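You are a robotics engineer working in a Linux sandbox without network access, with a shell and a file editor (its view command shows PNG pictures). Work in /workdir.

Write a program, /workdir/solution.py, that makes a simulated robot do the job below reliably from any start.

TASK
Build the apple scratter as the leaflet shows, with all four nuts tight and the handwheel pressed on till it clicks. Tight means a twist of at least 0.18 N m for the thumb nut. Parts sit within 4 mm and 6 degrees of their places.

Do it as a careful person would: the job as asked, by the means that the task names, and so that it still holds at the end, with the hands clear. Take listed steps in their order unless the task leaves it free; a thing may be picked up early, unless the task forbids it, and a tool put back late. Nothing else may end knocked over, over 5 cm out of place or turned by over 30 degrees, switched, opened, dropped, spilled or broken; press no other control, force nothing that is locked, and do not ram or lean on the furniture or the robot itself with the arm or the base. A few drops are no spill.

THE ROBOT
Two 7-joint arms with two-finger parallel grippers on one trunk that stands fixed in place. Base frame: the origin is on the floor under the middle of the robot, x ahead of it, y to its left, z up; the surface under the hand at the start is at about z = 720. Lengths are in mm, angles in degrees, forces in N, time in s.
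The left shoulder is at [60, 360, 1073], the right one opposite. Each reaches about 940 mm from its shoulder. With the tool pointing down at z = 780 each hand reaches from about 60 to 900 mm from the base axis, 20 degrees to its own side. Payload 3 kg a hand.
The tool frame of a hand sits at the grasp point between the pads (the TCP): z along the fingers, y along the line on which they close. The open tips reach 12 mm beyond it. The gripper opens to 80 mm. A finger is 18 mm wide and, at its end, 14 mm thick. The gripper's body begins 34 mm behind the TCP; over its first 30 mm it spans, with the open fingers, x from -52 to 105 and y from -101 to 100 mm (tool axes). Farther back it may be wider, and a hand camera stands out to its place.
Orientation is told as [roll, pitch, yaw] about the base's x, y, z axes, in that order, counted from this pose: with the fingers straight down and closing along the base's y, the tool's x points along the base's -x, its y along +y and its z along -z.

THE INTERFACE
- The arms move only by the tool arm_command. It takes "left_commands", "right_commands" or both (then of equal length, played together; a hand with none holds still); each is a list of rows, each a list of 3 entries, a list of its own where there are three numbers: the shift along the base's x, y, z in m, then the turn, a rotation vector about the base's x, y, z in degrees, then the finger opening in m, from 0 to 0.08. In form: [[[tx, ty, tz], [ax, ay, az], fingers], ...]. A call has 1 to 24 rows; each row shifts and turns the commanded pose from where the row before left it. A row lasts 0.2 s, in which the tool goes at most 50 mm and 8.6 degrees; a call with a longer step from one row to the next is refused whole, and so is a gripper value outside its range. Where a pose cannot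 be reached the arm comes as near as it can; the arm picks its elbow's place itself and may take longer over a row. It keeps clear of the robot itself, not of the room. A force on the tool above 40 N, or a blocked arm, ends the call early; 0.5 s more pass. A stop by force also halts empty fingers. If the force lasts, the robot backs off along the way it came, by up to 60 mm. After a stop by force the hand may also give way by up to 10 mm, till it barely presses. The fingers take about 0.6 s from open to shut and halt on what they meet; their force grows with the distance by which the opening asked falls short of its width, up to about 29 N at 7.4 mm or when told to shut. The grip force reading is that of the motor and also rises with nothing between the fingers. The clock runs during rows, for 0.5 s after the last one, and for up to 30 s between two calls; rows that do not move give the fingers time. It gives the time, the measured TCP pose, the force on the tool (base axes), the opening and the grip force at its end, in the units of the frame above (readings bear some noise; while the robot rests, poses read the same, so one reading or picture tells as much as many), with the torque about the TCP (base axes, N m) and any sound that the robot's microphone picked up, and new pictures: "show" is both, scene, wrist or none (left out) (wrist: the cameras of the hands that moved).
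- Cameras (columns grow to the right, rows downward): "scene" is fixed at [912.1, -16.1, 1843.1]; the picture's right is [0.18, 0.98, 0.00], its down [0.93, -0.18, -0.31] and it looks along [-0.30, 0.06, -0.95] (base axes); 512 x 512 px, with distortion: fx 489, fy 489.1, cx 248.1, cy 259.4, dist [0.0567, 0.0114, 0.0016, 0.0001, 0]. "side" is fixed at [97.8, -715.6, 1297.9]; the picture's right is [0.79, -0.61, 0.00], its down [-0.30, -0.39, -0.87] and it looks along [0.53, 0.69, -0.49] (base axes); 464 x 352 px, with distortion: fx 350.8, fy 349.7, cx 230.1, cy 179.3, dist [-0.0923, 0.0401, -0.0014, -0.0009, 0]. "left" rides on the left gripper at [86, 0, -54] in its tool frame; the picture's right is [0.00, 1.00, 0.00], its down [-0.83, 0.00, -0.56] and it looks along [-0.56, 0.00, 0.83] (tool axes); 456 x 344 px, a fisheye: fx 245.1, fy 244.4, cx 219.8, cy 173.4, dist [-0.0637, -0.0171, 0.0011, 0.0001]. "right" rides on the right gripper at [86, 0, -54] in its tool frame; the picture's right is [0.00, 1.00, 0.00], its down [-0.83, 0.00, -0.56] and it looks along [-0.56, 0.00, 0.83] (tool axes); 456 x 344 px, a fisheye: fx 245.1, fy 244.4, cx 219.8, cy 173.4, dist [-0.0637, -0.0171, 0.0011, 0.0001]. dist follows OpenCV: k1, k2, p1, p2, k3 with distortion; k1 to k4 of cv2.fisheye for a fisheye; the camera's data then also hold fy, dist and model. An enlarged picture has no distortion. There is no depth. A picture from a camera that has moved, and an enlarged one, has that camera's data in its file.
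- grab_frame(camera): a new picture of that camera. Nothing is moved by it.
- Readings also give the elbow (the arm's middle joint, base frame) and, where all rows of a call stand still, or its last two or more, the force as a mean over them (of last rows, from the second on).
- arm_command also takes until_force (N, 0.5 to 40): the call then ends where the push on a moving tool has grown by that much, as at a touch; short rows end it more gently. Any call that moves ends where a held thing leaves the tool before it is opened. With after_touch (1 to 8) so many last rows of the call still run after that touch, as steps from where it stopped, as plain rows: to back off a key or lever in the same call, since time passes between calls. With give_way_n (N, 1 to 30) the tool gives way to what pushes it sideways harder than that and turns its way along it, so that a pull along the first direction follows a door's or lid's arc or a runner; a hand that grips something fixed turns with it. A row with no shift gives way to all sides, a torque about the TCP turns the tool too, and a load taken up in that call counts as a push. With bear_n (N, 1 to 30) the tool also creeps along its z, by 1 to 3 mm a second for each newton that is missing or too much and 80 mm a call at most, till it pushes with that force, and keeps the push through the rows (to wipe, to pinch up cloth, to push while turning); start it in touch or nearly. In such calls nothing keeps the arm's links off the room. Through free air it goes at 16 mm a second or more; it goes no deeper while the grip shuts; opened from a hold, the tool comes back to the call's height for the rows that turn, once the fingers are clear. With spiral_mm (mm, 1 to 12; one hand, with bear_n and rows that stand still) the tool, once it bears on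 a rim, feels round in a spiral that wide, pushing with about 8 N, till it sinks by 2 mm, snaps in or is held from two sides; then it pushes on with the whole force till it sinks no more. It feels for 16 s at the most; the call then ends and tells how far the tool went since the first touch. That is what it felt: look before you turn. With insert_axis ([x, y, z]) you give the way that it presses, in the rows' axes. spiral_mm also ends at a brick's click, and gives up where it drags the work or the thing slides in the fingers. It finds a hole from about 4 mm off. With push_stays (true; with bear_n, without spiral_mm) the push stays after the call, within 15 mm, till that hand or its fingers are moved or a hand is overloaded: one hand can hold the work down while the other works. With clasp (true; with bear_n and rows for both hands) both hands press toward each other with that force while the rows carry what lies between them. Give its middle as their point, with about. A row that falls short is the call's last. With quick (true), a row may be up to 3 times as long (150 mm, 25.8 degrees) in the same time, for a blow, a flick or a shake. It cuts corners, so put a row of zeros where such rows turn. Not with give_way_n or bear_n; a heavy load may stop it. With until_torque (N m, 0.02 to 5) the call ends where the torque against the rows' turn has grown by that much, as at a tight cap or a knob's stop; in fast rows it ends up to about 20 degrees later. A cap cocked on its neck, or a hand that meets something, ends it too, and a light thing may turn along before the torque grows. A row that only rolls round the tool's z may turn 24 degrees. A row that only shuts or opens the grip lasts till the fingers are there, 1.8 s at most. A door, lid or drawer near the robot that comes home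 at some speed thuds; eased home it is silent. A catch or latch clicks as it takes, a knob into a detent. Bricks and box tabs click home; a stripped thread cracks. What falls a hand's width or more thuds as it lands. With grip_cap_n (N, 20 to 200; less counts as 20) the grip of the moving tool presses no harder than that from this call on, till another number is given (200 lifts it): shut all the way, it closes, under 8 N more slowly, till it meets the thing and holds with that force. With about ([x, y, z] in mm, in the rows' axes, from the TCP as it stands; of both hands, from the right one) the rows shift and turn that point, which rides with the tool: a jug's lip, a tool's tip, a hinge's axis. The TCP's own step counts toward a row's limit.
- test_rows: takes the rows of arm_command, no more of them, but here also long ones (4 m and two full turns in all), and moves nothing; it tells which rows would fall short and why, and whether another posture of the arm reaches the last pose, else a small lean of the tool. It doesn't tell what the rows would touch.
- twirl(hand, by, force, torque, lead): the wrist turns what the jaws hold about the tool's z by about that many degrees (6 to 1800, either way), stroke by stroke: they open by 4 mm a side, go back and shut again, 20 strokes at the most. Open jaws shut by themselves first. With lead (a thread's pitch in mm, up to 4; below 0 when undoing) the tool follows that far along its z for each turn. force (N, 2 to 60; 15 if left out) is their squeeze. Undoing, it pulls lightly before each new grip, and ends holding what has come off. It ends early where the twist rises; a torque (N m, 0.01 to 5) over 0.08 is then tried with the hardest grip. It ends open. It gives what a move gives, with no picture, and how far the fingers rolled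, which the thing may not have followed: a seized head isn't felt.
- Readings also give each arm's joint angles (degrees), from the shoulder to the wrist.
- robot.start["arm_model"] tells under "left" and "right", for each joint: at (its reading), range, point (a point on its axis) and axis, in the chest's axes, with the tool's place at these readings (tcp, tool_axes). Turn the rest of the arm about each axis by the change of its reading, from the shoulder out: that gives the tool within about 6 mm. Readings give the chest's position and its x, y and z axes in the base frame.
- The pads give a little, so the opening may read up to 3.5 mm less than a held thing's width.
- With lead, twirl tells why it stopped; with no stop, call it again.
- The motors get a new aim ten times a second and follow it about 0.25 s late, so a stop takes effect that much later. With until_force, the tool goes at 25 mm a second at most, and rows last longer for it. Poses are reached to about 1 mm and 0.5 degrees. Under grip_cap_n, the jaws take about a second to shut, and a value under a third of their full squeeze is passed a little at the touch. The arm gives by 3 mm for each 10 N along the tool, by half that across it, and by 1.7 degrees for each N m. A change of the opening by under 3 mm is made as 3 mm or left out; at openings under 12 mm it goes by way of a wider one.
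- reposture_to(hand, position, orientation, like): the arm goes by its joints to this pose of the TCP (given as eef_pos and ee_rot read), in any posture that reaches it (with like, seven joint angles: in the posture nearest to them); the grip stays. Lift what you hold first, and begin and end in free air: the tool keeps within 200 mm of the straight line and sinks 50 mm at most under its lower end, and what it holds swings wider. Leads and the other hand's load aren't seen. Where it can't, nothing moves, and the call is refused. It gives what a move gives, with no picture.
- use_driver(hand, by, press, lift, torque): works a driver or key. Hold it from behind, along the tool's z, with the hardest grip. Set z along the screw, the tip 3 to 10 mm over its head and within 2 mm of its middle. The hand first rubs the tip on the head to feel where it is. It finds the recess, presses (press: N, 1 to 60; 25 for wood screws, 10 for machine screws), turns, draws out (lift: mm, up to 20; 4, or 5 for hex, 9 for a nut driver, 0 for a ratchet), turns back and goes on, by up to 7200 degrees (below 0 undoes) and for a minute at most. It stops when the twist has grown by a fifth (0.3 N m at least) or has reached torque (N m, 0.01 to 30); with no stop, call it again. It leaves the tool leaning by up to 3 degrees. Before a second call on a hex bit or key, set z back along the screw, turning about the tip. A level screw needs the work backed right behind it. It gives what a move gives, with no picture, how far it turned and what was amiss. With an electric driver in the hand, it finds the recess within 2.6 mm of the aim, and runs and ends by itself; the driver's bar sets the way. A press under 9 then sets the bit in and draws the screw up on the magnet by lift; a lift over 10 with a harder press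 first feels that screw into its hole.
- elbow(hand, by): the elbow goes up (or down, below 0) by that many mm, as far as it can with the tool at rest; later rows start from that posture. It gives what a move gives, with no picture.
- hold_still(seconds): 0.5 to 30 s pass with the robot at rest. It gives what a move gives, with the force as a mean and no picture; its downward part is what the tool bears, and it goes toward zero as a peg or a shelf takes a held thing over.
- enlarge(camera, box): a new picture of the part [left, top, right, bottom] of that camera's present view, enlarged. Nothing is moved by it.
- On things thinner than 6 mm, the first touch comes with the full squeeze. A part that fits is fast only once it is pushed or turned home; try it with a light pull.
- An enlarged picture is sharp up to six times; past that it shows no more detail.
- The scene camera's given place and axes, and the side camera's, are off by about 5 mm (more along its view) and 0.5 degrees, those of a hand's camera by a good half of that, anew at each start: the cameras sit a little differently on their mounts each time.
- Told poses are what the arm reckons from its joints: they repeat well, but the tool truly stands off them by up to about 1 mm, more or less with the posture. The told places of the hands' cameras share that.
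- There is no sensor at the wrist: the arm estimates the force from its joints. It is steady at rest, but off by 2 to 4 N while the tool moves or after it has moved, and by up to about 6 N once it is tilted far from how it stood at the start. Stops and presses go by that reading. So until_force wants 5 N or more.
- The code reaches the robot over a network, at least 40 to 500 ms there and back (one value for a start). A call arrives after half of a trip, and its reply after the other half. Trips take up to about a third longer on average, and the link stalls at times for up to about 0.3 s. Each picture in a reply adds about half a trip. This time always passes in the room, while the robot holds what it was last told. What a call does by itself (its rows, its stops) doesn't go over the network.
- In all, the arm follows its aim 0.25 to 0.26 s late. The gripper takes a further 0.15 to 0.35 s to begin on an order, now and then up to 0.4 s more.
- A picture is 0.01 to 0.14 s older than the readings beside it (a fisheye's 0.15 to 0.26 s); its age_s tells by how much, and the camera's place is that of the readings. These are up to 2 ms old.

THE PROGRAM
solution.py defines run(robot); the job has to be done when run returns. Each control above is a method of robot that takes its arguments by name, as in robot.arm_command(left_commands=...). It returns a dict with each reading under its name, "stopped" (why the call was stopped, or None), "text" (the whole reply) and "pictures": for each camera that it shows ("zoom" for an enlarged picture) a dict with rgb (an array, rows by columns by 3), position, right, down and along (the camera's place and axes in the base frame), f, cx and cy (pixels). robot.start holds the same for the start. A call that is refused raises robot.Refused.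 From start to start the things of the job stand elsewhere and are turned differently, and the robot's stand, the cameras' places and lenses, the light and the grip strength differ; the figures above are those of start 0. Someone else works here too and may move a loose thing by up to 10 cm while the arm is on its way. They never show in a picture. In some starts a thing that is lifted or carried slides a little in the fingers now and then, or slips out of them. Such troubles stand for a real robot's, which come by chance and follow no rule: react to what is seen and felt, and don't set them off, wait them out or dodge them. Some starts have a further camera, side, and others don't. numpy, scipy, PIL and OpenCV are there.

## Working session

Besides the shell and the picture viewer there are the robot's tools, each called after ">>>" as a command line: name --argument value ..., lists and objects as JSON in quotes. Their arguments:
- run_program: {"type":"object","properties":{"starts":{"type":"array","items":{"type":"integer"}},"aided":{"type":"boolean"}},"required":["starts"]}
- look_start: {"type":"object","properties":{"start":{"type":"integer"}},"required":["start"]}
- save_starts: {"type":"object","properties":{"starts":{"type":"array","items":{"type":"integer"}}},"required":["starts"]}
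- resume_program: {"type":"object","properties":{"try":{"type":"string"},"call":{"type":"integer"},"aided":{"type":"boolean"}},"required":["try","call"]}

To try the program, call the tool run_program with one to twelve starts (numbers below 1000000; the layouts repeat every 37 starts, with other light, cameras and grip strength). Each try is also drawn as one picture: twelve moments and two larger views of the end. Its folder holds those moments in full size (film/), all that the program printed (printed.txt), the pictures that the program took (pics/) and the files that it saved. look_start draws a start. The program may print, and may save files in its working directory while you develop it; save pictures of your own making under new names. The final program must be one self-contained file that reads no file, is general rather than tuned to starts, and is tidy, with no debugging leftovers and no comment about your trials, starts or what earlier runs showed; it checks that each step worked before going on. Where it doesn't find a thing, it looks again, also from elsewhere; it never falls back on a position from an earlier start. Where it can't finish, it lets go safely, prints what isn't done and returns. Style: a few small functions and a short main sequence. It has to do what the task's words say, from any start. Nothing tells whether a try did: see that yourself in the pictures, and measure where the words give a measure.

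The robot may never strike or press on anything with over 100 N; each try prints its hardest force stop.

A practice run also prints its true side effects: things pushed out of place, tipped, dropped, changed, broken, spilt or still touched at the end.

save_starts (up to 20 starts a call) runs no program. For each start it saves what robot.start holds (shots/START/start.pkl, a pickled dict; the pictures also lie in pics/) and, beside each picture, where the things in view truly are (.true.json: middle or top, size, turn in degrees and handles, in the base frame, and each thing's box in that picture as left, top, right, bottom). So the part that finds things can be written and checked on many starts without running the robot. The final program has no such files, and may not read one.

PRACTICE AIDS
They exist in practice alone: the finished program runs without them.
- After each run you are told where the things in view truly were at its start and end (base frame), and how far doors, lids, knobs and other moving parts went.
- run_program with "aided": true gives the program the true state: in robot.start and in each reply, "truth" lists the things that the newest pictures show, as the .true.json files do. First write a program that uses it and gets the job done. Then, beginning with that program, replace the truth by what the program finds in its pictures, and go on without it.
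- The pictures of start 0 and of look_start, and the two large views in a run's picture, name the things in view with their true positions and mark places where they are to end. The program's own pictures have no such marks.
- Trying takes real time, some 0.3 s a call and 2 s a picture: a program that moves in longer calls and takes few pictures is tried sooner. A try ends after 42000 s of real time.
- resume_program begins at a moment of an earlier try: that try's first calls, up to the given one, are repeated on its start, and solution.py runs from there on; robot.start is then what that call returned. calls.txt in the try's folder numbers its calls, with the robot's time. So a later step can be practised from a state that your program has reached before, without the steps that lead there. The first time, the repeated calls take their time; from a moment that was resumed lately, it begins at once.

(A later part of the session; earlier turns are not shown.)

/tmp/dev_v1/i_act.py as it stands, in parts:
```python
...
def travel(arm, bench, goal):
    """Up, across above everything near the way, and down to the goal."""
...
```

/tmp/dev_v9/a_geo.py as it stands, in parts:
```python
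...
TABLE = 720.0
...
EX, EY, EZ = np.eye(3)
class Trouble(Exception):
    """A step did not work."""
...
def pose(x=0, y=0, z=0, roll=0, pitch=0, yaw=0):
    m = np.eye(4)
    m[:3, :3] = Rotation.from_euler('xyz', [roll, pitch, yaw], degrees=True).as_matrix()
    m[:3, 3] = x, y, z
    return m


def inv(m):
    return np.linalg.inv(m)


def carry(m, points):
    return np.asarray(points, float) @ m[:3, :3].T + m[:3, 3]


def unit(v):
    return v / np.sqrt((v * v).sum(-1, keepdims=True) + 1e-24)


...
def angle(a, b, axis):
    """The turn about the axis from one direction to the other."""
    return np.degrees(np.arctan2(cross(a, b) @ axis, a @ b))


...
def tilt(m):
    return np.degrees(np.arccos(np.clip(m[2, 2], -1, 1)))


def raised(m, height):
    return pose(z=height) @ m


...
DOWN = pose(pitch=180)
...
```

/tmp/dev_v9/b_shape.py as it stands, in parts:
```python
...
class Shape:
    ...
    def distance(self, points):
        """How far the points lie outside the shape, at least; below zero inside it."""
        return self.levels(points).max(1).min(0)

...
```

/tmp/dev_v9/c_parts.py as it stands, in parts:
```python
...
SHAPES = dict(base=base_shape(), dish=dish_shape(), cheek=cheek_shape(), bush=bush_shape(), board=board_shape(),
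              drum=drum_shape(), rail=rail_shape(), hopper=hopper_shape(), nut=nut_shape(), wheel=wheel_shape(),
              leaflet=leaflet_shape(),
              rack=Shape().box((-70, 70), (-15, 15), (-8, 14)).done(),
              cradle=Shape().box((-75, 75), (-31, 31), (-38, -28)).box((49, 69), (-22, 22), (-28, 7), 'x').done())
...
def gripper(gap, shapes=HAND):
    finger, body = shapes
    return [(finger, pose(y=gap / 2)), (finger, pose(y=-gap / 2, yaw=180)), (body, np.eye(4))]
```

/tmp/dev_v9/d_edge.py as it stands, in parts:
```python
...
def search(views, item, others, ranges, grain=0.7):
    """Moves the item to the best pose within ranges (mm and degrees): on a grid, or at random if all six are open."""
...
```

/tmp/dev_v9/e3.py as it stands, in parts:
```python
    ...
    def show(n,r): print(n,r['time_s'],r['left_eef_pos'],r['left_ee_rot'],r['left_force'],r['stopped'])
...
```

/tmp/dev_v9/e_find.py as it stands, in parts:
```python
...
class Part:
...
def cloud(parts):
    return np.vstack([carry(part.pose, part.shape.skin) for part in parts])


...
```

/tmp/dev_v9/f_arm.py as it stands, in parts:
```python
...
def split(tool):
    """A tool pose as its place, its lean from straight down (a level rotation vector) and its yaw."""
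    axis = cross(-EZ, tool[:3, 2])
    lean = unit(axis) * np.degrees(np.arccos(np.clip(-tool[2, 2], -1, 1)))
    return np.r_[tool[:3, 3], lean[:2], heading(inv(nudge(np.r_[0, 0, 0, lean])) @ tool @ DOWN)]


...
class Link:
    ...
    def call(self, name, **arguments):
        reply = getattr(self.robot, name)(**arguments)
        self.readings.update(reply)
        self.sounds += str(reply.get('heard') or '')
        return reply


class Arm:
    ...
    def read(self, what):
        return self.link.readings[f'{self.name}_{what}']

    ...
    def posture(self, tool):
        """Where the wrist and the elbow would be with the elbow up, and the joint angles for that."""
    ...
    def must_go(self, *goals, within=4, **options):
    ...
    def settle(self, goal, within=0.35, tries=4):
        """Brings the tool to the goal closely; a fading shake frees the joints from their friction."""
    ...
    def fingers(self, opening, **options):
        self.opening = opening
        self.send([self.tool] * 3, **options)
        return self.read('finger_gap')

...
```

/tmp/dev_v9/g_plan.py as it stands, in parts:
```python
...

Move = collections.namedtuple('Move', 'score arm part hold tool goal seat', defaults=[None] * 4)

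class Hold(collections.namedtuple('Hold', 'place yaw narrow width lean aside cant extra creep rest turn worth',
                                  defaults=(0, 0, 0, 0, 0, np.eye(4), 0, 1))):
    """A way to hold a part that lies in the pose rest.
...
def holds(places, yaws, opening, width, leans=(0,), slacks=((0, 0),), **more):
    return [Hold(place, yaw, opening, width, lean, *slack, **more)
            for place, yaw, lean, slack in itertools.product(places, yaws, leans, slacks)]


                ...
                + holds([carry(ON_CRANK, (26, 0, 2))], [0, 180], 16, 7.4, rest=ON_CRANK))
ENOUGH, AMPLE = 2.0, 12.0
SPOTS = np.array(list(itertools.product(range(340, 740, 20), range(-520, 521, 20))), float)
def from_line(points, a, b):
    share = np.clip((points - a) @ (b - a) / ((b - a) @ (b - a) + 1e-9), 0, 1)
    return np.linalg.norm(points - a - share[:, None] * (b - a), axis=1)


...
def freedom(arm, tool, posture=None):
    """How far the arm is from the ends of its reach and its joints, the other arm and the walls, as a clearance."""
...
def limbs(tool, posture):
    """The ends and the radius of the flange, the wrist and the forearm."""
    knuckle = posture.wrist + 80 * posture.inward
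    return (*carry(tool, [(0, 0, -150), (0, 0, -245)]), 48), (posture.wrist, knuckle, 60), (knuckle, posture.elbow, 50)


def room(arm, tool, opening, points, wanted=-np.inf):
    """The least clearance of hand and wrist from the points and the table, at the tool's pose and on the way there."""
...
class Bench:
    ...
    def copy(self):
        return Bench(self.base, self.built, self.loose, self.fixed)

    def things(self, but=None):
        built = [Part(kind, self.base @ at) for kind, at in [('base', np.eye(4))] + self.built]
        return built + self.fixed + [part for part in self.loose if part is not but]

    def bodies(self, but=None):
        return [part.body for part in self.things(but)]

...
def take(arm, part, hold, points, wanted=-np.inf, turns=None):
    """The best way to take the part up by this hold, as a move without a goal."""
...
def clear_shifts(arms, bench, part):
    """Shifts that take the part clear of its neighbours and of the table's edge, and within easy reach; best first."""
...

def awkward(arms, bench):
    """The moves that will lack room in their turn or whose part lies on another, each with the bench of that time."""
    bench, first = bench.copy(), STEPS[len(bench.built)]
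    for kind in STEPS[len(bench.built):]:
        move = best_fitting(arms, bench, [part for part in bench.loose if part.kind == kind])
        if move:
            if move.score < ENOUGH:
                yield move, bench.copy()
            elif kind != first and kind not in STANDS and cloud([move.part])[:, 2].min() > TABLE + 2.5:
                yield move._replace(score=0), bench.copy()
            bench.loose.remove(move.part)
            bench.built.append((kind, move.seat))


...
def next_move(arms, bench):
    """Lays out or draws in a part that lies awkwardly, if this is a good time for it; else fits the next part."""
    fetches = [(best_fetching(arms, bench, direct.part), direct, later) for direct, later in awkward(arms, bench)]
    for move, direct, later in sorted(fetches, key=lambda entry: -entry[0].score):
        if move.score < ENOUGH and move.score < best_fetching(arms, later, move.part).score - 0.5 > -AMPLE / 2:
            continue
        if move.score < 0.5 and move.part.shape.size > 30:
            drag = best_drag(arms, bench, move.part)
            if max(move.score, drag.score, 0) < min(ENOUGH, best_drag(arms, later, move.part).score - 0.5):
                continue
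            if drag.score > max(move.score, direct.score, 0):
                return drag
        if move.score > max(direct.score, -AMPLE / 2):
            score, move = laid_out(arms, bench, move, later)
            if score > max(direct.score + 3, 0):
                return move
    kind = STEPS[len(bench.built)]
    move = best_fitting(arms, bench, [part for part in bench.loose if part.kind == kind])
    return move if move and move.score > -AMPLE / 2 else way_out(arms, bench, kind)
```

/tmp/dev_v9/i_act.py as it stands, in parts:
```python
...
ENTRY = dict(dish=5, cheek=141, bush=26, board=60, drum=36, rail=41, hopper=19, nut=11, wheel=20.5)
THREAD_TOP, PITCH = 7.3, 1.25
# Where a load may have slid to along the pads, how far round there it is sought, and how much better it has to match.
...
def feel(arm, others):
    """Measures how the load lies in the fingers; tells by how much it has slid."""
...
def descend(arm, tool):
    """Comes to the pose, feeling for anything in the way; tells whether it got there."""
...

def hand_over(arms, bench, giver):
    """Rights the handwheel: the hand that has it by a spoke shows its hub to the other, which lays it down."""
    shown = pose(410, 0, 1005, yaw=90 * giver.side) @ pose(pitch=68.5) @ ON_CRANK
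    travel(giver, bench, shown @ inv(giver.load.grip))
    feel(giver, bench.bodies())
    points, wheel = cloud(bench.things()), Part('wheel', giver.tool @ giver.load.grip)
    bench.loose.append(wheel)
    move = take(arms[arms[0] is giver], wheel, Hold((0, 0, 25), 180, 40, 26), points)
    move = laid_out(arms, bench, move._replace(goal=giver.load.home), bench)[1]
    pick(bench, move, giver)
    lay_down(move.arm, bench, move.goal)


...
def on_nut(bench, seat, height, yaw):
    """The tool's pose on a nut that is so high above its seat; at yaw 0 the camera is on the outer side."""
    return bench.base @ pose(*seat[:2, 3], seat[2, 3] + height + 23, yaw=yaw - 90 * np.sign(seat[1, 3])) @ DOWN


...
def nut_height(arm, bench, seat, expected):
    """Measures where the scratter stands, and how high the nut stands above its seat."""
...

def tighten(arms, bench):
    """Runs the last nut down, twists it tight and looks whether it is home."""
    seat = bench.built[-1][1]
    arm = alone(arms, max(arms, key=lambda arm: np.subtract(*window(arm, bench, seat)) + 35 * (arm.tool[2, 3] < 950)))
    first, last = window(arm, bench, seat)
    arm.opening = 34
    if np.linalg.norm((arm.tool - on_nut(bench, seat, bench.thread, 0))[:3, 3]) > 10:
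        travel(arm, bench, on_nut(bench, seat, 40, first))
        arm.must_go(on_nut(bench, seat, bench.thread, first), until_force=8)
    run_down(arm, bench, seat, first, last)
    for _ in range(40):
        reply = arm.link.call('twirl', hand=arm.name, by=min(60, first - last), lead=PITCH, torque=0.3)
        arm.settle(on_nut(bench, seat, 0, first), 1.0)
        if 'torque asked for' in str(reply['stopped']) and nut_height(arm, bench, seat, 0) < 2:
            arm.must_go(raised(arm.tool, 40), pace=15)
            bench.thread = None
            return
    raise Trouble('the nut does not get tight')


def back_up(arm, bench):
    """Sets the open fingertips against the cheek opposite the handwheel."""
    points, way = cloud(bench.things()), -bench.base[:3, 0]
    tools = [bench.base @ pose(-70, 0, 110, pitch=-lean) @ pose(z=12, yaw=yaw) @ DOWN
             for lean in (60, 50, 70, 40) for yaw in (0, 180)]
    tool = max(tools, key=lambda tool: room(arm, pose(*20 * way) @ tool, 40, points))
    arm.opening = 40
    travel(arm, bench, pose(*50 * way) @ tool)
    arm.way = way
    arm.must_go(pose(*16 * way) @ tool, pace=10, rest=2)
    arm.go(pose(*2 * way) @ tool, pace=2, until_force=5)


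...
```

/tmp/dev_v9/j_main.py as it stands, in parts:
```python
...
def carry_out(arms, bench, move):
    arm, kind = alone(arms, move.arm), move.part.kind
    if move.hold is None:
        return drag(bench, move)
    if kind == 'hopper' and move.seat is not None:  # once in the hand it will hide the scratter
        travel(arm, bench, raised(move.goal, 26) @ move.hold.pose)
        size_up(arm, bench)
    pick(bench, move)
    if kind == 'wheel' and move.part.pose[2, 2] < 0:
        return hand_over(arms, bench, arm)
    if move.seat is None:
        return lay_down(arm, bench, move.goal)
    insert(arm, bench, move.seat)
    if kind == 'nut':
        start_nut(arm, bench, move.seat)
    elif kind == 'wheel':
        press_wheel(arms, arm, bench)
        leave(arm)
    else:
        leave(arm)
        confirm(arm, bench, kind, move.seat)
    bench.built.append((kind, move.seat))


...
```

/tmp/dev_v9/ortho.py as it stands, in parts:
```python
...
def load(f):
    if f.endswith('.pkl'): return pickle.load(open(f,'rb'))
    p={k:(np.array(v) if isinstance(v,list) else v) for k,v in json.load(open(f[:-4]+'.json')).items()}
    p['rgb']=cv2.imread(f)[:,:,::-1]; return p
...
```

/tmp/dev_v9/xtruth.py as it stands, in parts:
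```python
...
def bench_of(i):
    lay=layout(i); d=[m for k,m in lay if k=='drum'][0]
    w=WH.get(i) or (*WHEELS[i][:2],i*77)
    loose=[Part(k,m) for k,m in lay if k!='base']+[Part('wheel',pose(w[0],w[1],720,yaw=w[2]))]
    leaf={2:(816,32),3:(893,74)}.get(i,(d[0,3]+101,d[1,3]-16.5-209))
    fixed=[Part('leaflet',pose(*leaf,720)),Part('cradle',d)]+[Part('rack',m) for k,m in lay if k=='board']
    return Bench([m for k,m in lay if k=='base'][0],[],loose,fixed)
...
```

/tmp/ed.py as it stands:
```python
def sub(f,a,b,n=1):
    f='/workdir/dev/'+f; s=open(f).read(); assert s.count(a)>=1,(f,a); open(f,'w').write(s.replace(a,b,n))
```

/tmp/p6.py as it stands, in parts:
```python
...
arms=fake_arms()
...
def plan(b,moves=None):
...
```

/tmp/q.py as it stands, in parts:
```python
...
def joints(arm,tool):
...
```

```bash
cd /workdir; cat > /tmp/q2.py <<'E'
exec(open('/tmp/p6.py').read())
def why(arm,tool,opening,things):
    P=arm.posture(tool); out={'free':freedom(arm,tool,P),'span':np.linalg.norm(P.wrist-arm.shoulder),'span75':np.linalg.norm(P.wrist+75*EZ-arm.shoulder)}
    for t in things:
        pts=cloud([t])
        for n,(a,b,r) in zip(('flange','wrist','fore'),limbs(tool,P)):
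            g=from_line(pts,a,b).min()-r
            if g<12: out[n+':'+t.kind]=g
        for back in (0,20,45,80):
            local=carry(inv(tool),pts-back*EZ)
            for n,(shape,at) in zip(('f1','f2','body'),gripper(opening)):
                g=shape.distance(carry(inv(at),local)).min()
                if g<8: out[n+':'+t.kind]=min(g,out.get(n+':'+t.kind,99))
    return {k:round(float(v),1) for k,v in out.items()},P.joints.round()
if __name__=='__main__' and sys.argv[0].endswith('q2.py'):
  b=bench_of(15); moves=[]; plan(b,moves)
  m,bb=moves[2]; print('orig',why(arms[0],m.tool,m.hold.opening,bb.things()))
  for n,(m,bb) in enumerate(moves):
    if n==2 or len(bb.built)==14 and m.seat is not None:
        c=bb.copy(); nut=Part('nut',pose(911,118,720))
        for arm in arms:
          for lean in (30,36,42,48,54):
            best=max(((room(arm,t:=pose(911,118,720,yaw=yaw)@Hold((0,0,21),0,38,26.4,lean).grasp,38,cloud(c.things())),yaw) for yaw in range(0,360,10)))
            t=pose(911,118,720,yaw=best[1])@Hold((0,0,21),0,38,26.4,lean).grasp
            print(len(c.built),arm.name,lean,round(best[0],1),best[1],*why(arm,t,38,c.things()))
E
python3 /tmp/q2.py
```

```text
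orig ({'free': 2.3, 'span': 714.3, 'span75': 697.0, 'flange:base': 11.4, 'wrist:base': 2.0, 'fore:base': 2.1, 'body:base': 1.7}, array([  23.,   84.,    0.,   41.,    7.,   24., -184.]))
0 left 30 -15.3 160 {'free': -3.3, 'span': 725.6, 'span75': 709.3, 'wrist:base': -36.0, 'fore:base': -12.2, 'wrist:cheek': 0.5, 'body:drum': 4.7} [  16.   91.    0.   27.    4.   33. -187.]
0 left 36 -12.7 150 {'free': -0.7, 'span': 720.4, 'span75': 702.5, 'wrist:base': -32.6, 'fore:base': -9.8, 'wrist:cheek': -13.6, 'body:drum': -4.0} [  15.   92.    0.   27.   18.   27. -208.]
0 left 42 -12.9 190 {'free': -0.9, 'span': 720.9, 'span75': 702.9, 'flange:base': -10.6, 'wrist:base': -19.5, 'fore:base': -41.4, 'body:cradle': -3.8, 'wrist:cheek': -9.5, 'fore:cheek': 11.5, 'body:drum': -1.8} [  17.   92.    0.   27.  -39.   28. -124.]
0 left 48 -12.4 190 {'free': -0.4, 'span': 719.9, 'span75': 701.7, 'flange:base': -16.0, 'wrist:base': -10.9, 'fore:base': -20.2, 'body:cradle': -3.8, 'wrist:cheek': -25.9, 'fore:cheek': -15.1, 'body:drum': -7.3} [  16.   91.    0.   29.  -57.   24. -107.]
0 left 54 -12.3 160 {'free': -0.3, 'span': 719.5, 'span75': 694.1, 'flange:base': -5.0, 'wrist:base': -19.1, 'fore:base': -13.7, 'body:cradle': -1.6, 'flange:cheek': -11.2, 'wrist:cheek': -28.5, 'fore:cheek': 2.5, 'body:drum': -7.6} [  13.   96.    0.   31.  -18.   -2. -167.]
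0 right 30 -59.4 210 {'free': -47.4, 'span': 813.8, 'span75': 799.2, 'wrist:base': -42.7, 'fore:base': -13.2, 'body:drum': 2.6} [  29.   89.    0.   27.    1.   34. -181.]
0 right 36 -55.5 210 {'free': -43.5, 'span': 805.9, 'span75': 789.4, 'wrist:base': -49.2, 'fore:base': -29.7, 'body:drum': 0.9} [  29.   91.    0.   27.    1.   27. -181.]
0 right 42 -53.1 210 {'free': -41.1, 'span': 801.1, 'span75': 782.5, 'flange:base': 4.0, 'wrist:base': -46.5, 'fore:base': -38.5, 'body:base': 7.8, 'body:drum': -0.9} [  29.   92.    0.   27.    1.   19. -182.]
0 right 48 -52.2 210 {'free': -40.2, 'span': 799.5, 'span75': 778.7, 'flange:base': -19.5, 'wrist:base': -40.2, 'fore:base': -40.9, 'body:base': 3.6, 'body:drum': -2.4} [  29.   94.    0.   27.    2.   11. -182.]
0 right 54 -53.1 210 {'free': -41.1, 'span': 801.1, 'span75': 778.2, 'flange:base': -39.0, 'wrist:base': -33.6, 'fore:base': -43.6, 'body:base': -1.6, 'body:drum': -3.5} [  30.   96.    0.   27.    4.    4. -184.]
14 left 30 -15.3 160 {'free': -3.3, 'span': 725.6, 'span75': 709.3, 'wrist:base': -36.0, 'fore:base': -12.2, 'wrist:cheek': -18.5, 'fore:cheek': 1.1, 'wrist:bush': -5.5, 'fore:bush': 3.3, 'wrist:board': -35.8, 'fore:board': -4.8, 'wrist:drum': -18.1, 'fore:drum': -15.0, 'wrist:rail': -40.3, 'fore:rail': -17.5, 'wrist:hopper': -51.1, 'fore:hopper': -49.0, 'flange:nut': 11.2, 'wrist:nut': -45.2, 'fore:nut': -14.0} [  16.   91.    0.   27.    4.   33. -187.]
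14 left 36 -12.7 150 {'free': -0.7, 'span': 720.4, 'span75': 702.5, 'wrist:base': -32.6, 'fore:base': -9.8, 'wrist:cheek': -24.2, 'fore:cheek': 1.6, 'wrist:bush': -11.5, 'fore:bush': 5.3, 'wrist:board': -36.5, 'fore:board': -1.5, 'wrist:drum': -16.9, 'fore:drum': -11.8, 'wrist:rail': -45.3, 'fore:rail': -18.2, 'wrist:hopper': -52.8, 'fore:hopper': -49.1, 'body:hopper': 5.8, 'wrist:nut': -41.8, 'fore:nut': -20.3} [  15.   92.    0.   27.   18.   27. -208.]
14 left 42 -12.9 190 {'free': -0.9, 'span': 720.9, 'span75': 702.9, 'flange:base': -10.6, 'wrist:base': -19.5, 'fore:base': -41.4, 'wrist:dish': -4.2, 'fore:dish': 5.8, 'flange:cheek': -3.5, 'wrist:cheek': -58.2, 'fore:cheek': -48.2, 'body:cheek': 6.6, 'wrist:bush': -57.0, 'fore:bush': -46.6, 'wrist:board': -16.2, 'fore:board': -47.7, 'wrist:drum': -59.3, 'fore:drum': -48.9, 'flange:rail': -15.4, 'wrist:rail': -58.7, 'fore:rail': -48.7, 'body:rail': 6.6, 'flange:hopper': -25.9, 'wrist:hopper': -50.2, 'fore:hopper': -49.3, 'flange:nut': -22.3, 'wrist:nut': -25.6, 'body:cradle': -3.8} [  17.   92.    0.   27.  -39.   28. -124.]
14 left 48 -12.4 190 {'free': -0.4, 'span': 719.9, 'span75': 701.7, 'flange:base': -16.0, 'wrist:base': -10.9, 'fore:base': -20.2, 'wrist:dish': -12.6, 'fore:dish': -2.6, 'flange:cheek': -17.3, 'wrist:cheek': -58.6, 'fore:cheek': -49.3, 'body:cheek': 6.6, 'wrist:bush': -58.3, 'fore:bush': -48.5, 'flange:board': -2.3, 'wrist:board': -20.0, 'fore:board': -25.5, 'wrist:drum': -45.1, 'fore:drum': -32.8, 'flange:rail': -25.0, 'wrist:rail': -45.2, 'fore:rail': -35.0, 'body:rail': 6.6, 'flange:hopper': -44.7, 'wrist:hopper': -34.4, 'fore:hopper': -24.0, 'body:hopper': 4.0, 'flange:nut': -25.3, 'wrist:nut': -17.3, 'body:cradle': -3.8} [  16.   91.    0.   29.  -57.   24. -107.]
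14 left 54 -12.3 160 {'free': -0.3, 'span': 719.5, 'span75': 694.1, 'flange:base': -5.0, 'wrist:base': -19.1, 'fore:base': -13.7, 'wrist:dish': -26.3, 'fore:dish': -16.3, 'flange:cheek': -14.8, 'wrist:cheek': -57.3, 'fore:cheek': -47.3, 'body:cheek': 2.0, 'wrist:bush': -27.6, 'fore:bush': -26.4, 'wrist:board': -22.2, 'fore:board': -20.5, 'wrist:drum': -23.1, 'fore:drum': -13.6, 'flange:rail': -14.8, 'wrist:rail': -1.6, 'fore:rail': -13.9, 'body:rail': 3.1, 'flange:hopper': -11.9, 'fore:hopper': -2.0, 'body:hopper': 0.8, 'flange:nut': -7.3, 'body:nut': 6.1, 'body:cradle': -1.6} [  13.   96.    0.   31.  -18.   -2. -167.]
14 right 30 -59.4 210 {'free': -47.4, 'span': 813.8, 'span75': 799.2, 'wrist:base': -42.7, 'fore:base': -13.2, 'wrist:cheek': -19.4, 'fore:cheek': -4.2, 'wrist:bush': -7.7, 'fore:bush': 2.3, 'wrist:board': -40.0, 'fore:board': -7.5, 'wrist:drum': -24.0, 'fore:drum': -19.1, 'wrist:rail': -31.3, 'fore:rail': -21.3, 'wrist:hopper': -54.6, 'fore:hopper': -48.5, 'wrist:nut': -22.9, 'fore:nut': -12.9} [  29.   89.    0.   27.    1.   34. -181.]
14 right 36 -55.5 210 {'free': -43.5, 'span': 805.9, 'span75': 789.4, 'wrist:base': -49.2, 'fore:base': -29.7, 'wrist:cheek': -39.9, 'fore:cheek': -4.8, 'body:cheek': 4.7, 'wrist:bush': -21.4, 'fore:bush': -11.4, 'wrist:board': 4.7, 'fore:board': -26.9, 'wrist:drum': -44.5, 'fore:drum': -39.7, 'wrist:rail': -30.6, 'fore:rail': -20.6, 'body:rail': 5.6, 'flange:hopper': 7.2, 'wrist:hopper': -58.6, 'fore:hopper': -49.9, 'wrist:nut': -6.8, 'fore:nut': 3.2} [  29.   91.    0.   27.    1.   27. -181.]
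14 right 42 -53.1 210 {'free': -41.1, 'span': 801.1, 'span75': 782.5, 'flange:base': 4.0, 'wrist:base': -46.5, 'fore:base': -38.5, 'body:base': 7.8, 'wrist:cheek': -58.9, 'fore:cheek': -23.6, 'body:cheek': -1.6, 'wrist:bush': -25.4, 'fore:bush': -15.4, 'wrist:board': -4.5, 'fore:board': -46.6, 'wrist:drum': -57.6, 'fore:drum': -48.9, 'flange:rail': 6.4, 'wrist:rail': -25.1, 'fore:rail': -15.1, 'body:rail': -1.3, 'flange:hopper': -11.0, 'wrist:hopper': -38.4, 'fore:hopper': -49.2, 'body:hopper': -1.3, 'flange:nut': -10.2, 'wrist:nut': 11.0, 'fore:nut': -47.8, 'body:nut': 5.0} [  29.   92.    0.   27.    1.   19. -182.]
14 right 48 -52.2 210 {'free': -40.2, 'span': 799.5, 'span75': 778.7, 'flange:base': -19.5, 'wrist:base': -40.2, 'fore:base': -40.9, 'body:base': 3.6, 'wrist:dish': -7.6, 'fore:dish': 11.6, 'wrist:cheek': -58.4, 'fore:cheek': -42.3, 'body:cheek': -6.3, 'flange:cheek': 0.8, 'wrist:bush': -24.2, 'fore:bush': -14.2, 'wrist:board': -12.0, 'fore:board': -48.1, 'wrist:drum': -58.1, 'fore:drum': -49.6, 'flange:rail': -14.7, 'wrist:rail': -16.2, 'fore:rail': -6.2, 'body:rail': -6.9, 'flange:hopper': -30.2, 'wrist:hopper': -17.4, 'fore:hopper': -46.3, 'body:hopper': -4.3, 'flange:nut': -33.6, 'wrist:nut': -5.1, 'fore:nut': -38.6, 'body:nut': -3.3} [  29.   94.    0.   27.    2.   11. -182.]
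14 right 54 -53.1 210 {'free': -41.1, 'span': 801.1, 'span75': 778.2, 'flange:base': -39.0, 'wrist:base': -33.6, 'fore:base': -43.6, 'body:base': -1.6, 'wrist:dish': -30.0, 'fore:dish': -5.2, 'wrist:cheek': -56.9, 'fore:cheek': -48.6, 'body:cheek': -10.7, 'flange:cheek': -19.1, 'wrist:bush': -18.5, 'fore:bush': -8.5, 'flange:board': -8.1, 'wrist:board': -17.7, 'fore:board': -49.5, 'wrist:drum': -50.7, 'fore:drum': -49.2, 'flange:rail': -33.6, 'wrist:rail': -3.0, 'fore:rail': 7.0, 'body:rail': -10.2, 'flange:hopper': -47.5, 'wrist:hopper': 3.2, 'fore:hopper': -30.7, 'body:hopper': -2.8, 'flange:nut': -47.3, 'fore:nut': -22.5, 'body:nut': -7.2} [  30.   96.    0.   27.    4.    4. -184.]
```

```bash
cd /workdir; nproc; free -g | head -2; for r in 027 028 029 030 031 032 033 034 038; do n=$(ls -d runs/${r}_start* 2>/dev/null | wc -l); echo "run $r: $n"; done; python3 - <<'E'
import re,glob
for f in sorted(glob.glob('/workdir/runs/0[23]*_start*/log.txt')):
    if '/035_' in f: continue
    L=open(f).read().split('\n')
    for i,l in enumerate(L):
        if 'TROUBLE' in l and 'not where' in l:
            mv=[x for x in L[:i] if re.search(r'\] (FIT|STAGE|DRAG|TIGHTEN)',x)]
            if not mv: continue
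            m=re.search(r'(\w+) (\w+) \w+ score \S+ from \((\S+) (\S+)',mv[-1])
            nxt=[]
            for x in L[i+1:]:
                if 'FOUND' in x: break
                if 'BEST' in x: nxt.append(re.search(r'\((\S+) (\S+)',x).groups())
            if m and nxt: print(f.split('/')[-2],len(mv),m[1],m[2],m[3],m[4],'->',nxt[-1],l.split('TROUBLE in ')[1][:30])
E
```

```text
2
               total        used        free      shared  buff/cache   available
Mem:               3           0           3           0           0           3
run 027: 12
run 028: 12
run 029: 12
run 030: 12
run 031: 6
run 032: 4
run 033: 1
run 034: 1
run 038: 12
025_start74 16 FIT hopper 525.9 -296.1 -> ('579.9', '-282.4') pick the hopper is not where i
025_start89 3 STAGE nut 873.6 42.9 -> ('916.7', '-12.1') pick the nut is not where it w
026_start75 14 FIT board 592.9 19.3 -> ('600.4', '8.0') pick the board is not where it
026_start80 5 STAGE nut 641.9 88.9 -> ('723.3', '61.7') pick the nut is not where it w
026_start81 4 STAGE bush 818.0 -33.9 -> ('859.6', '-77.0') pick the bush is not where it 
027_start1 16 FIT drum 659.1 160.9 -> ('658.7', '160.8') pick the drum is not where it 
027_start1 17 FIT drum 658.7 160.8 -> ('658.5', '161.7') pick the drum is not where it 
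027_start10 19 DRAG rail 541.4 240.7 -> ('627.5', '-1.6') drag the rail is not where it 
027_start12 4 STAGE wheel 902.9 -352.7 -> ('847.7', '-363.0') pick the wheel is not where it
027_start12 27 STAGE nut 824.3 -160.2 -> ('662.1', '-278.8') lay_down the nut is not where 
027_start14 5 DRAG wheel 943.0 -251.7 -> ('883.7', '-248.1') drag the wheel is not where it
027_start14 17 FIT drum 736.4 162.2 -> ('736.3', '163.0') pick the drum is not where it 
027_start15 6 DRAG wheel 946.6 -246.0 -> ('880.7', '-316.1') drag the wheel is not where it
027_start15 18 DRAG board 648.7 319.2 -> ('616.7', '295.8') drag the board is not where it
027_start17 8 DRAG cheek 583.0 156.8 -> ('584.2', '160.5') drag the cheek is not where it
027_start17 9 DRAG cheek 584.2 160.5 -> ('574.0', '181.8') drag the cheek is not where it
027_start2 11 DRAG drum 684.7 173.8 -> ('691.1', '73.3') drag the drum is not where it 
027_start2 12 DRAG drum 691.1 73.3 -> ('704.3', '55.7') drag the drum is not where it 
027_start2 13 STAGE drum 704.3 55.7 -> ('356.0', '264.0') lay_down the drum is not where
027_start2 18 FIT hopper 613.7 -434.4 -> ('658.0', '-382.9') pick the hopper is not where i
027_start21 5 FIT dish 654.9 292.1 -> ('640.7', '294.1') pick the dish is not where it 
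027_start22 2 STAGE nut 808.6 -23.1 -> ('771.9', '59.2') pick the nut is not where it w
027_start26 13 DRAG board 644.2 239.9 -> ('579.0', '177.8') drag the board is not where it
027_start9 3 STAGE nut 543.1 -93.9 -> ('906.2', '-686.2') pick the nut is not where it w
027_start9 16 DRAG drum 716.6 215.1 -> ('712.2', '214.5') drag the drum is not where it 
027_start9 17 DRAG drum 712.2 214.5 -> ('692.5', '225.3') drag the drum is not where it 
027_start9 25 FIT nut 719.8 -123.2 -> ('719.5', '-131.5') pick the nut is not where it w
027_start9 32 FIT nut 804.4 173.2 -> ('708.2', '-626.5') pick the nut is not where it w
028_start11 4 STAGE wheel 812.8 -325.1 -> ('867.7', '-340.5') pick the wheel is not where it
028_start11 11 STAGE bush 471.0 -96.3 -> ('408.5', '221.1') lay_down the bush is not where
028_start11 20 FIT rail 640.8 -136.1 -> ('761.3', '45.9') pick the rail is not where it 
028_start11 30 FIT nut 769.9 -11.5 -> ('782.5', '-12.4') pick the nut is not where it w
028_start11 38 DRAG wheel 890.1 -603.5 -> ('890.4', '-605.8') drag the wheel is not where it
028_start11 39 DRAG wheel 890.4 -605.8 -> ('819.9', '-484.5') drag the wheel is not where it
028_start13 38 DRAG nut 742.8 25.8 -> ('743.9', '-2.1') drag the nut is not where it w
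028_start13 39 DRAG nut 743.9 -2.1 -> ('743.2', '-7.9') drag the nut is not where it w
028_start13 40 STAGE nut 743.2 -7.9 -> ('631.1', '-119.4') lay_down the nut is not where 
028_start18 10 DRAG cheek 564.8 221.5 -> ('771.0', '-663.0') drag the cheek is not where it
028_start18 13 DRAG cheek 521.0 208.9 -> ('725.3', '52.6') drag the cheek is not where it
028_start18 14 DRAG cheek 518.7 209.3 -> ('578.9', '110.9') drag the cheek is not where it
028_start18 21 FIT bush 413.8 -278.8 -> ('894.8', '63.8') pick the bush is not where it 
028_start18 23 FIT board 601.1 360.6 -> ('758.8', '-643.4') pick the board is not where it
028_start20 17 STAGE bush 547.7 -150.3 -> ('561.3', '-124.8') pick the bush is not where it 
028_start26 4 STAGE nut 834.4 -25.9 -> ('821.4', '-112.4') pick the nut is not where it w
028_start26 27 DRAG wheel 940.5 -370.9 -> ('844.4', '-471.5') drag the wheel is not where it
028_start26 30 FIT hopper 767.3 -261.7 -> ('766.7', '-265.5') pick the hopper is not where i
028_start26 31 FIT hopper 766.7 -265.5 -> ('767.0', '-265.4') lay_down the hopper is not whe
028_start26 32 FIT hopper 767.0 -265.4 -> ('767.7', '-265.2') lay_down the hopper is not whe
028_start26 33 FIT hopper 767.7 -265.2 -> ('768.7', '-264.5') lay_down the hopper is not whe
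028_start26 34 FIT hopper 768.7 -264.5 -> ('768.9', '-264.5') lay_down the hopper is not whe
028_start3 9 FIT cheek 610.4 200.6 -> ('612.1', '201.4') pick the cheek is not where it
028_start4 10 DRAG cheek 518.3 175.9 -> ('444.0', '173.3') drag the cheek is not where it
028_start5 22 DRAG board 623.6 317.6 -> ('443.4', '316.9') drag the board is not where it
028_start5 27 FIT rail 576.8 -106.9 -> ('584.2', '-133.7') pick the rail is not where it 
029_start100 8 DRAG wheel 940.9 -369.5 -> ('874.8', '-497.0') drag the wheel is not where it
029_start104 16 FIT rail 581.4 420.0 -> ('640.2', '459.2') pick the rail is not where it 
029_start105 5 STAGE nut 531.1 68.3 -> ('353.2', '250.8') lay_down the nut is not where 
029_start107 1 STAGE wheel 664.9 -211.1 -> ('597.9', '-269.0') pick the wheel is not where it
030_start112 6 STAGE nut 442.4 -192.2 -> ('346.4', '222.0') lay_down the nut is not where 
030_start112 29 STAGE nut 363.9 27.7 -> ('509.2', '-221.1') lay_down the nut is not where 
030_start116 25 DRAG nut 611.7 -28.4 -> ('607.9', '-35.9') drag the nut is not where it w
030_start116 26 DRAG nut 607.9 -35.9 -> ('640.5', '-54.8') drag the nut is not where it w
030_start123 18 FIT nut 792.2 -279.3 -> ('769.9', '-325.9') pick the nut is not where it w
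032_start0 1 STAGE wheel 810.9 -306.3 -> ('726.0', '-271.8') pick the wheel is not where it
032_start0 2 STAGE wheel 726.0 -271.8 -> ('495.7', '-505.8') lay_down the wheel is not wher
032_start0 5 STAGE wheel 538.1 -422.3 -> ('537.9', '-422.6') lay_down the wheel is not wher
032_start1 1 STAGE wheel 813.5 -365.1 -> ('319.1', '-556.9') lay_down the wheel is not wher
032_start3 1 STAGE wheel 885.0 -255.1 -> ('334.2', '-122.4') lay_down the wheel is not wher
```

```bash
cd /workdir; grep -E "STAGE|FIT|DRAG|TROUBLE|BEST|END" runs/025_start89/log.txt | cut -c1-200 | head -24; cat runs/025_start89/printed.txt | uniq -c | head; ls runs/025_start89 | grep -v "jpg\|pkl"
```

```text
[53 89s] STAGE rail left score 10.5 from (711.7 -63.1 719.8 | 0.0 0.0 92.8) tool (669.8 -65.2 736.2 | -0.0 10.0 2.8) open 32 l10 o0 c0 t0 to (340.0 -160.0 720.0 | 0.0 0.0 180.0)
[74 146s] STAGE wheel right score -1.6 from (946.0 -244.8 719.9 | -0.0 0.0 150.7) tool (918.1 -270.5 736.1 | 0.0 47.0 -137.3) open 16 l47 o0 c0 t0 to (398.8 178.8 720.0 | 0.0 0.0 45.0)
[105 218s] STAGE nut left score -1.7 from (873.6 42.9 719.8 | -0.0 -0.0 0.0) tool (862.5 31.0 740.8 | 1.1 32.1 158.7) open 68 l32 o15 c-1 t0 to (700.1 480.1 720.0 | 0.0 0.0 0.0)
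[115 248s] TROUBLE in pick the nut is not where it was
[154 321s] BEST nut (916.7 -12.1 722.9 | -0.9 -1.6 0.0) m=0.49/1.48
[154 321s] FIT dish left score 5.1 from (524.9 433.2 720.0 | -0.0 0.0 92.5) tool (545.1 475.4 745.0 | 0.0 0.0 -177.5) open 24 l0 o0 c0 t0 to (667.7 72.0 734.3 | 0.0 0.0 86.4)
[190 392s] FIT cheek left score 7.8 from (655.5 198.4 719.4 | -0.0 0.0 -94.6) tool (678.4 196.6 807.4 | -0.0 -0.0 175.4) open 30 l0 o0 c0 t0 to (671.1 131.4 739.3 | 0.0 0.0 86.4)
[237 478s] FIT cheek left score 7.5 from (645.7 254.3 719.1 | -0.0 0.0 89.8) tool (668.7 254.2 807.1 | 0.0 0.0 179.8) open 30 l0 o0 c0 t0 to (663.8 11.4 739.1 | 0.0 0.0 -93.9)
[282 562s] FIT bush left score 5.9 from (466.2 -70.9 719.0 | 0.0 -0.0 147.0) tool (466.2 -70.9 742.0 | -0.0 -0.0 -123.0) open 38 l0 o0 c0 t0 to (663.2 11.2 813.3 | 0.0 0.0 -93.8)
[324 638s] FIT bush left score 5.7 from (448.8 1.6 719.5 | -0.0 0.0 14.0) tool (448.8 1.6 742.5 | -0.0 -0.0 -76.0) open 38 l0 o0 c0 t0 to (671.3 131.1 813.3 | 0.0 0.0 -93.9)
[377 728s] FIT board left score 7.2 from (650.2 309.4 727.6 | -0.0 -0.0 -0.1) tool (650.2 309.4 797.6 | -0.0 -0.0 -0.1) open 22 l0 o0 c0 t0 to (705.5 68.7 779.2 | 0.0 0.0 -93.9)
[412 787s] FIT board left score 7.2 from (650.1 349.4 727.7 | -0.0 -0.0 0.0) tool (650.1 349.4 797.7 | -0.0 -0.0 0.0) open 22 l0 o0 c0 t0 to (629.7 73.4 778.6 | 0.0 0.0 -93.9)
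[456 868s] FIT drum left score 5.8 from (841.3 274.4 757.6 | -0.0 0.0 -90.4) tool (840.5 171.5 757.6 | 10.0 0.0 -90.4) open 30 l0 o0 c0 t0 to (667.8 71.0 832.4 | -10.0 0.0 -93.9)
[512 968s] FIT rail left score 4.9 from (507.1 -204.0 719.6 | 0.0 0.0 147.8) tool (536.9 -156.6 734.6 | 0.0 -0.0 -122.2) open 32 l0 o0 c0 t0 to (663.7 11.2 838.9 | 0.0 0.0 -93.9)
[543 1018s] FIT rail left score 4.9 from (339.4 -159.2 719.8 | -0.0 -0.0 179.6) tool (339.0 -215.2 734.8 | -0.0 0.0 -90.4) open 32 l0 o0 c0 t0 to (671.6 131.2 839.2 | 0.0 0.0 86.2)
[587 1101s] FIT hopper right score 7.4 from (686.5 -286.8 718.7 | 0.0 0.0 160.3) tool (686.5 -286.8 768.7 | -0.0 -0.0 -19.7) open 80 l0 o0 c0 t0 to (667.8 71.3 860.7 | 0.0 0.0 86.0)
[635 1188s] FIT nut right score 9.2 from (796.3 -110.8 719.8 | -0.0 -0.0 -0.0) tool (796.3 -110.8 741.8 | -0.0 -0.0 45.0) open 38 l0 o0 c0 t0 to (743.4 6.4 868.9 | 0.0 0.0 146.1)
[697 1406s] FIT nut right score 8.6 from (729.3 -133.5 719.7 | -0.0 -0.0 -0.0) tool (729.3 -133.5 741.7 | -0.0 0.0 45.0) open 38 l0 o0 c0 t0 to (583.5 16.7 868.5 | 0.0 0.0 25.8)
[760 1606s] FIT nut right score 7.6 from (819.0 -177.3 719.7 | -0.0 -0.0 -0.0) tool (819.0 -177.3 741.7 | -0.0 -0.0 30.0) open 38 l0 o0 c0 t0 to (591.5 136.3 869.2 | 0.0 0.0 -4.0)
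[826 1818s] TROUBLE in next_move no way to take a nut to its place
[852 1856s] TROUBLE in next_move no way to take a nut to its place
[876 1902s] TROUBLE in next_move no way to take a nut to its place
[897 1939s] TROUBLE in next_move no way to take a nut to its place
[922 1980s] TROUBLE in next_move no way to take a nut to its place
      1 Trouble: the nut is not where it was
      8 Trouble: no way to take a nut to its place
      1 Not done: nut, wheel
calls.txt
film.png
log.txt
printed.txt
solution.py
```

```bash
cd /workdir; cat /tmp/ed.py; python3 --version; grep -c "not on its rod" runs/0[23]*/log.txt | grep -v ":0"; cat runs/0[23]*/log.txt | grep -c "height "; cat dev/a_geo.py; grep -n "^def cloud" -A8 dev/*.py; grep -n "^class Part" -A22 dev/*.py; grep -n "self.size" dev/b_shape.py
```

```text
def sub(f,a,b,n=1):
    f='/workdir/dev/'+f; s=open(f).read(); assert s.count(a)>=1,(f,a); open(f,'w').write(s.replace(a,b,n))
Python 3.13.15
runs/020_start1/log.txt:1
runs/020_start16/log.txt:1
runs/027_start15/log.txt:1
runs/030_start123/log.txt:1
3071
"""Builds the apple scratter of the leaflet. Lengths are in mm, angles in degrees, poses are 4 x 4 matrices."""
import collections
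import contextlib
import functools
import itertools

import cv2
import numpy as np
from scipy.ndimage import grey_closing, maximum_filter1d
from scipy.spatial import ConvexHull, cKDTree
from scipy.spatial.transform import Rotation

TABLE = 720.0
HANDS = ('left', 'right')
EX, EY, EZ = np.eye(3)


class Trouble(Exception):
    """A step did not work."""


# ---------------------------------------------------------------- poses

def pose(x=0, y=0, z=0, roll=0, pitch=0, yaw=0):
    m = np.eye(4)
    m[:3, :3] = Rotation.from_euler('xyz', [roll, pitch, yaw], degrees=True).as_matrix()
    m[:3, 3] = x, y, z
    return m


def inv(m):
    return np.linalg.inv(m)


def carry(m, points):
    return np.asarray(points, float) @ m[:3, :3].T + m[:3, 3]


def unit(v):
    return v / np.sqrt((v * v).sum(-1, keepdims=True) + 1e-24)


def cross(a, b):
    return np.array([a[1] * b[2] - a[2] * b[1], a[2] * b[0] - a[0] * b[2], a[0] * b[1] - a[1] * b[0]])


def angle(a, b, axis):
    """The turn about the axis from one direction to the other."""
    return np.degrees(np.arctan2(cross(a, b) @ axis, a @ b))


def nudge(step):
    """The pose that shifts by step[:3] and turns by the rotation vector step[3:]."""
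    m = pose(*step[:3])
    m[:3, :3] = Rotation.from_rotvec(step[3:], degrees=True).as_matrix()
    return m


def as_step(m):
    return np.r_[m[:3, 3], Rotation.from_matrix(m[:3, :3]).as_rotvec(degrees=True)]


def heading(m):
    return np.degrees(np.arctan2(m[1, 0], m[0, 0]))


def tilt(m):
    return np.degrees(np.arccos(np.clip(m[2, 2], -1, 1)))


def raised(m, height):
    return pose(z=height) @ m


def thinned(points, spacing=14):
    return points[np.unique((points / spacing).round(), axis=0, return_index=True)[1]]


DOWN = pose(pitch=180)
HALF_TURNS = [pose(), pose(yaw=180)]
ALL_ROUND = [pose(yaw=yaw) for yaw in range(0, 360, 15)]
MOUNT = pose(86.3, 0, -54.5, pitch=-34.23) @ pose(yaw=90)
dev/e_find.py:47:def cloud(parts):
dev/e_find.py-48-    return np.vstack([carry(part.pose, part.shape.skin) for part in parts])
dev/e_find.py-49-
dev/e_find.py-50-
dev/e_find.py-51-def on_bench(places, height):
dev/e_find.py-52-    return np.dstack([places, np.full(places.shape[:2], TABLE + height)])
dev/e_find.py-53-
dev/e_find.py-54-
dev/e_find.py-55-def colour_shares(view, wide):
dev/e_find.py:38:class Part:
dev/e_find.py-39-    def __init__(self, kind, where):
dev/e_find.py-40-        self.kind, self.pose, self.shape = kind, where, SHAPES[kind]
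dev/e_find.py-41-
dev/e_find.py-42-    @property
dev/e_find.py-43-    def body(self):
dev/e_find.py-44-        return self.shape, self.pose
dev/e_find.py-45-
dev/e_find.py-46-
dev/e_find.py-47-def cloud(parts):
dev/e_find.py-48-    return np.vstack([carry(part.pose, part.shape.skin) for part in parts])
dev/e_find.py-49-
dev/e_find.py-50-
dev/e_find.py-51-def on_bench(places, height):
dev/e_find.py-52-    return np.dstack([places, np.full(places.shape[:2], TABLE + height)])
dev/e_find.py-53-
dev/e_find.py-54-
dev/e_find.py-55-def colour_shares(view, wide):
dev/e_find.py-56-    """For each colour, a picture of how likely each pixel is to have it; a wide view tells the table's colour."""
dev/e_find.py-57-    ground = on_bench(BENCH[30:200:4, 60:-60:4], 0)
dev/e_find.py-58-    table = np.median(wide.sample(ground)[wide.shows(ground)], axis=0)
dev/e_find.py-59-    logs = np.log(view.rgb + 6) - np.log(table + 6)
dev/e_find.py-60-    tones = logs @ np.float32([[1 / 3, 1, 0], [1 / 3, -1.5, 1], [1 / 3, 0.5, -1]])
77:        self.size = np.linalg.norm(self.corners - self.centre, axis=1).max()
91:        spacing, found = max(5, self.size / 20), []
116:        near = np.linalg.norm(points + t[:, None] * way - self.centre, axis=1) < self.size
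```

```bash
cd /workdir; cat > /tmp/e1.py <<'E'
exec(open('/tmp/ed.py').read())
sub('i_act.py','''def tighten(arms, bench):
    """Runs the last nut down, twists it tight and looks whether it is home."""''','''def twist(arm, bench, seat, first, last):
    """Twists the nut with the hardest grip; tells whether it withstood the torque and is down on the hopper."""
    arm.settle(on_nut(bench, seat, 0, first), 1.0)
    reply = arm.link.call('twirl', hand=arm.name, by=min(60, first - last), lead=PITCH, force=60, torque=TIGHT)
    if reply['stopped'] and 'torque asked for' not in reply['stopped']:
        arm.fingers(arm.opening)
        raise Trouble(f'the nut could not be twisted: {reply["stopped"]}')
    arm.settle(on_nut(bench, seat, 0, first), 1.0)
    return nut_height(arm, bench, seat, 0) < 2 and bool(reply['stopped'])


def tighten(arms, bench):
    """Runs the last nut down and twists it tight. The torque is only estimated, so it has to be felt twice running."""''')
s=open('/workdir/dev/i_act.py').read()
a=s.index("    for _ in range(40):\n        reply = arm.link.call('twirl'"); b=s.index("def back_up")
s=s[:a]+'''    twists = (twist(arm, bench, seat, first, last) for _ in range(40))
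    if not any(map(all, itertools.pairwise(twists))):
        raise Trouble('the nut does not get tight')
    arm.must_go(raised(arm.tool, 40), pace=15)
    bench.thread = None


'''+s[b:]
open('/workdir/dev/i_act.py','w').write(s)
sub('i_act.py','THREAD_TOP, PITCH = 7.3, 1.25','THREAD_TOP, PITCH, TIGHT = 7.3, 1.25, 0.3')
sub('i_act.py','''def hand_over(''','''def rake(arm, bench, part, start, shift):
    """Sets the held rail down behind the part and sweeps the part along with it."""
    travel(arm, bench, raised(start, 45) @ inv(arm.load.grip))
    feel(arm, bench.bodies())
    bench.loose.remove(part)
    if not descend(arm, start @ inv(arm.load.grip)):
        raise Trouble(f'the rail does not get behind the {part.kind}')
    arm.must_go(pose(*shift + RAKE_GAP * unit(shift)) @ arm.tool, pace=5, until_force=8)
    arm.must_go(pose(*40 * EZ - 5 * unit(shift)) @ arm.tool, pace=8)
    bench.loose.append(Part(part.kind, pose(*shift) @ part.pose))


def hand_over(''')
sub('j_main.py','''    if move.seat is None:
        return lay_down''','''    if move.sweep:
        rake(arm, bench, *move.sweep)
    if move.seat is None:
        return lay_down''')
sub('g_plan.py',"'score arm part hold tool goal seat', defaults=[None] * 4)","'score arm part hold tool goal seat sweep', defaults=[None] * 5)")
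sub('g_plan.py','ENOUGH, AMPLE = 2.0, 12.0',"RAKING, RAKE_GAP = holds([(0, -78, 15)], [90], 32, 20, (0, 15, 30, 42)), 5\nENOUGH, AMPLE = 2.0, 12.0")
sub('g_plan.py','''def awkward(''','''def best_raking(arms, bench, part):
    """A move that takes a rail by one end, sweeps the part within reach with the other end and lays the rail back."""
    rails = [rail for rail in bench.loose if rail.kind == 'rail' and tilt(rail.pose) < 5]
    moves = [take(arm, rail, hold, cloud(bench.things(but=rail))) for rail in rails for arm in arms for hold in RAKING]
    points, own, best = cloud(bench.things(but=part)), cloud([part]), Move(0, None, part)
    for shift, side in itertools.product(clear_shifts(arms, bench, part) if rails else (), (1, -1)):
        ahead = pose(*own.mean(0)[:2], TABLE + 3, yaw=angle(EX, shift, EZ))
        start = ahead @ pose(carry(inv(ahead), own)[:, 0].min() - RAKE_GAP - 10, -80 * side, yaw=90 - 90 * side)
        way = [pose(*share * shift) @ start for share in np.linspace(0, 1, 5)]
        clearance = min(AMPLE / 2, *(SHAPES['rail'].distance(carry(inv(at), points)).min() for at in way))
        for move in moves:
            score = min(move.score, clearance)
            for at in way:
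                score = score if score <= best.score else min(score, room(move.arm, at @ move.hold.pose, 20, points))
            best = max(best, move._replace(score=score, goal=move.part.pose, sweep=(part, start, shift)), key=by_score)
    return best


def awkward(''')
sub('g_plan.py','''            if score > max(direct.score + 3, 0):
                return move
''','''            if score > max(direct.score + 3, 0):
                return move
        elif move.score < -AMPLE / 2 and move.part.shape.size < 30:
            move = best_raking(arms, bench, move.part)
            if move.sweep:
                return move
''')
E
python3 /tmp/e1.py; python3 - <<'E'
s=open('/tmp/p6.py').read()
s=s.replace("    h=m.hold\n","    h=m.hold\n    if m.sweep: return f'RAKE {m.sweep[0].kind}({m.sweep[0].pose[0,3]:.0f},{m.sweep[0].pose[1,3]:.0f}){m.arm.name[0]} {m.score:.1f} l{h.lean} by {m.sweep[2][:2].round()} tool {show(m.sweep[1]@h.pose@DOWN)}'\n")
s=s.replace("        if m.seat is None:\n","        if m.sweep: p,_,sh=m.sweep; b.loose.remove(p); b.loose.append(Part(p.kind,pose(*sh)@p.pose))\n        if m.seat is None:\n")
s=s.replace("or m.hold is None else","or m.hold is None or m.sweep else")
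open('/tmp/p6.py','w').write(s)
E
cat > /tmp/q3.py <<'E'
exec(open('/tmp/p6.py').read())
for xy in eval(sys.argv[1]):
    b=bench_of(15)
    for p in b.loose:
        if p.kind=='nut' and abs(p.pose[0,3]-874)<2: p.pose=pose(*xy,720)
    print(xy,plan(b),flush=True)
E
python3 /tmp/q3.py "[(911,118)]" & python3 /tmp/q3.py "[(917,-12)]"; wait
```

```text
(917, -12)  r @0[wheel(932,-237)r 1.7 l40] TROUBLE no way to take a nut to its place 44s/3
(911, 118)  r @0[wheel(932,-237)r 1.7 l40] TROUBLE no way to take a nut to its place 78s/5
```

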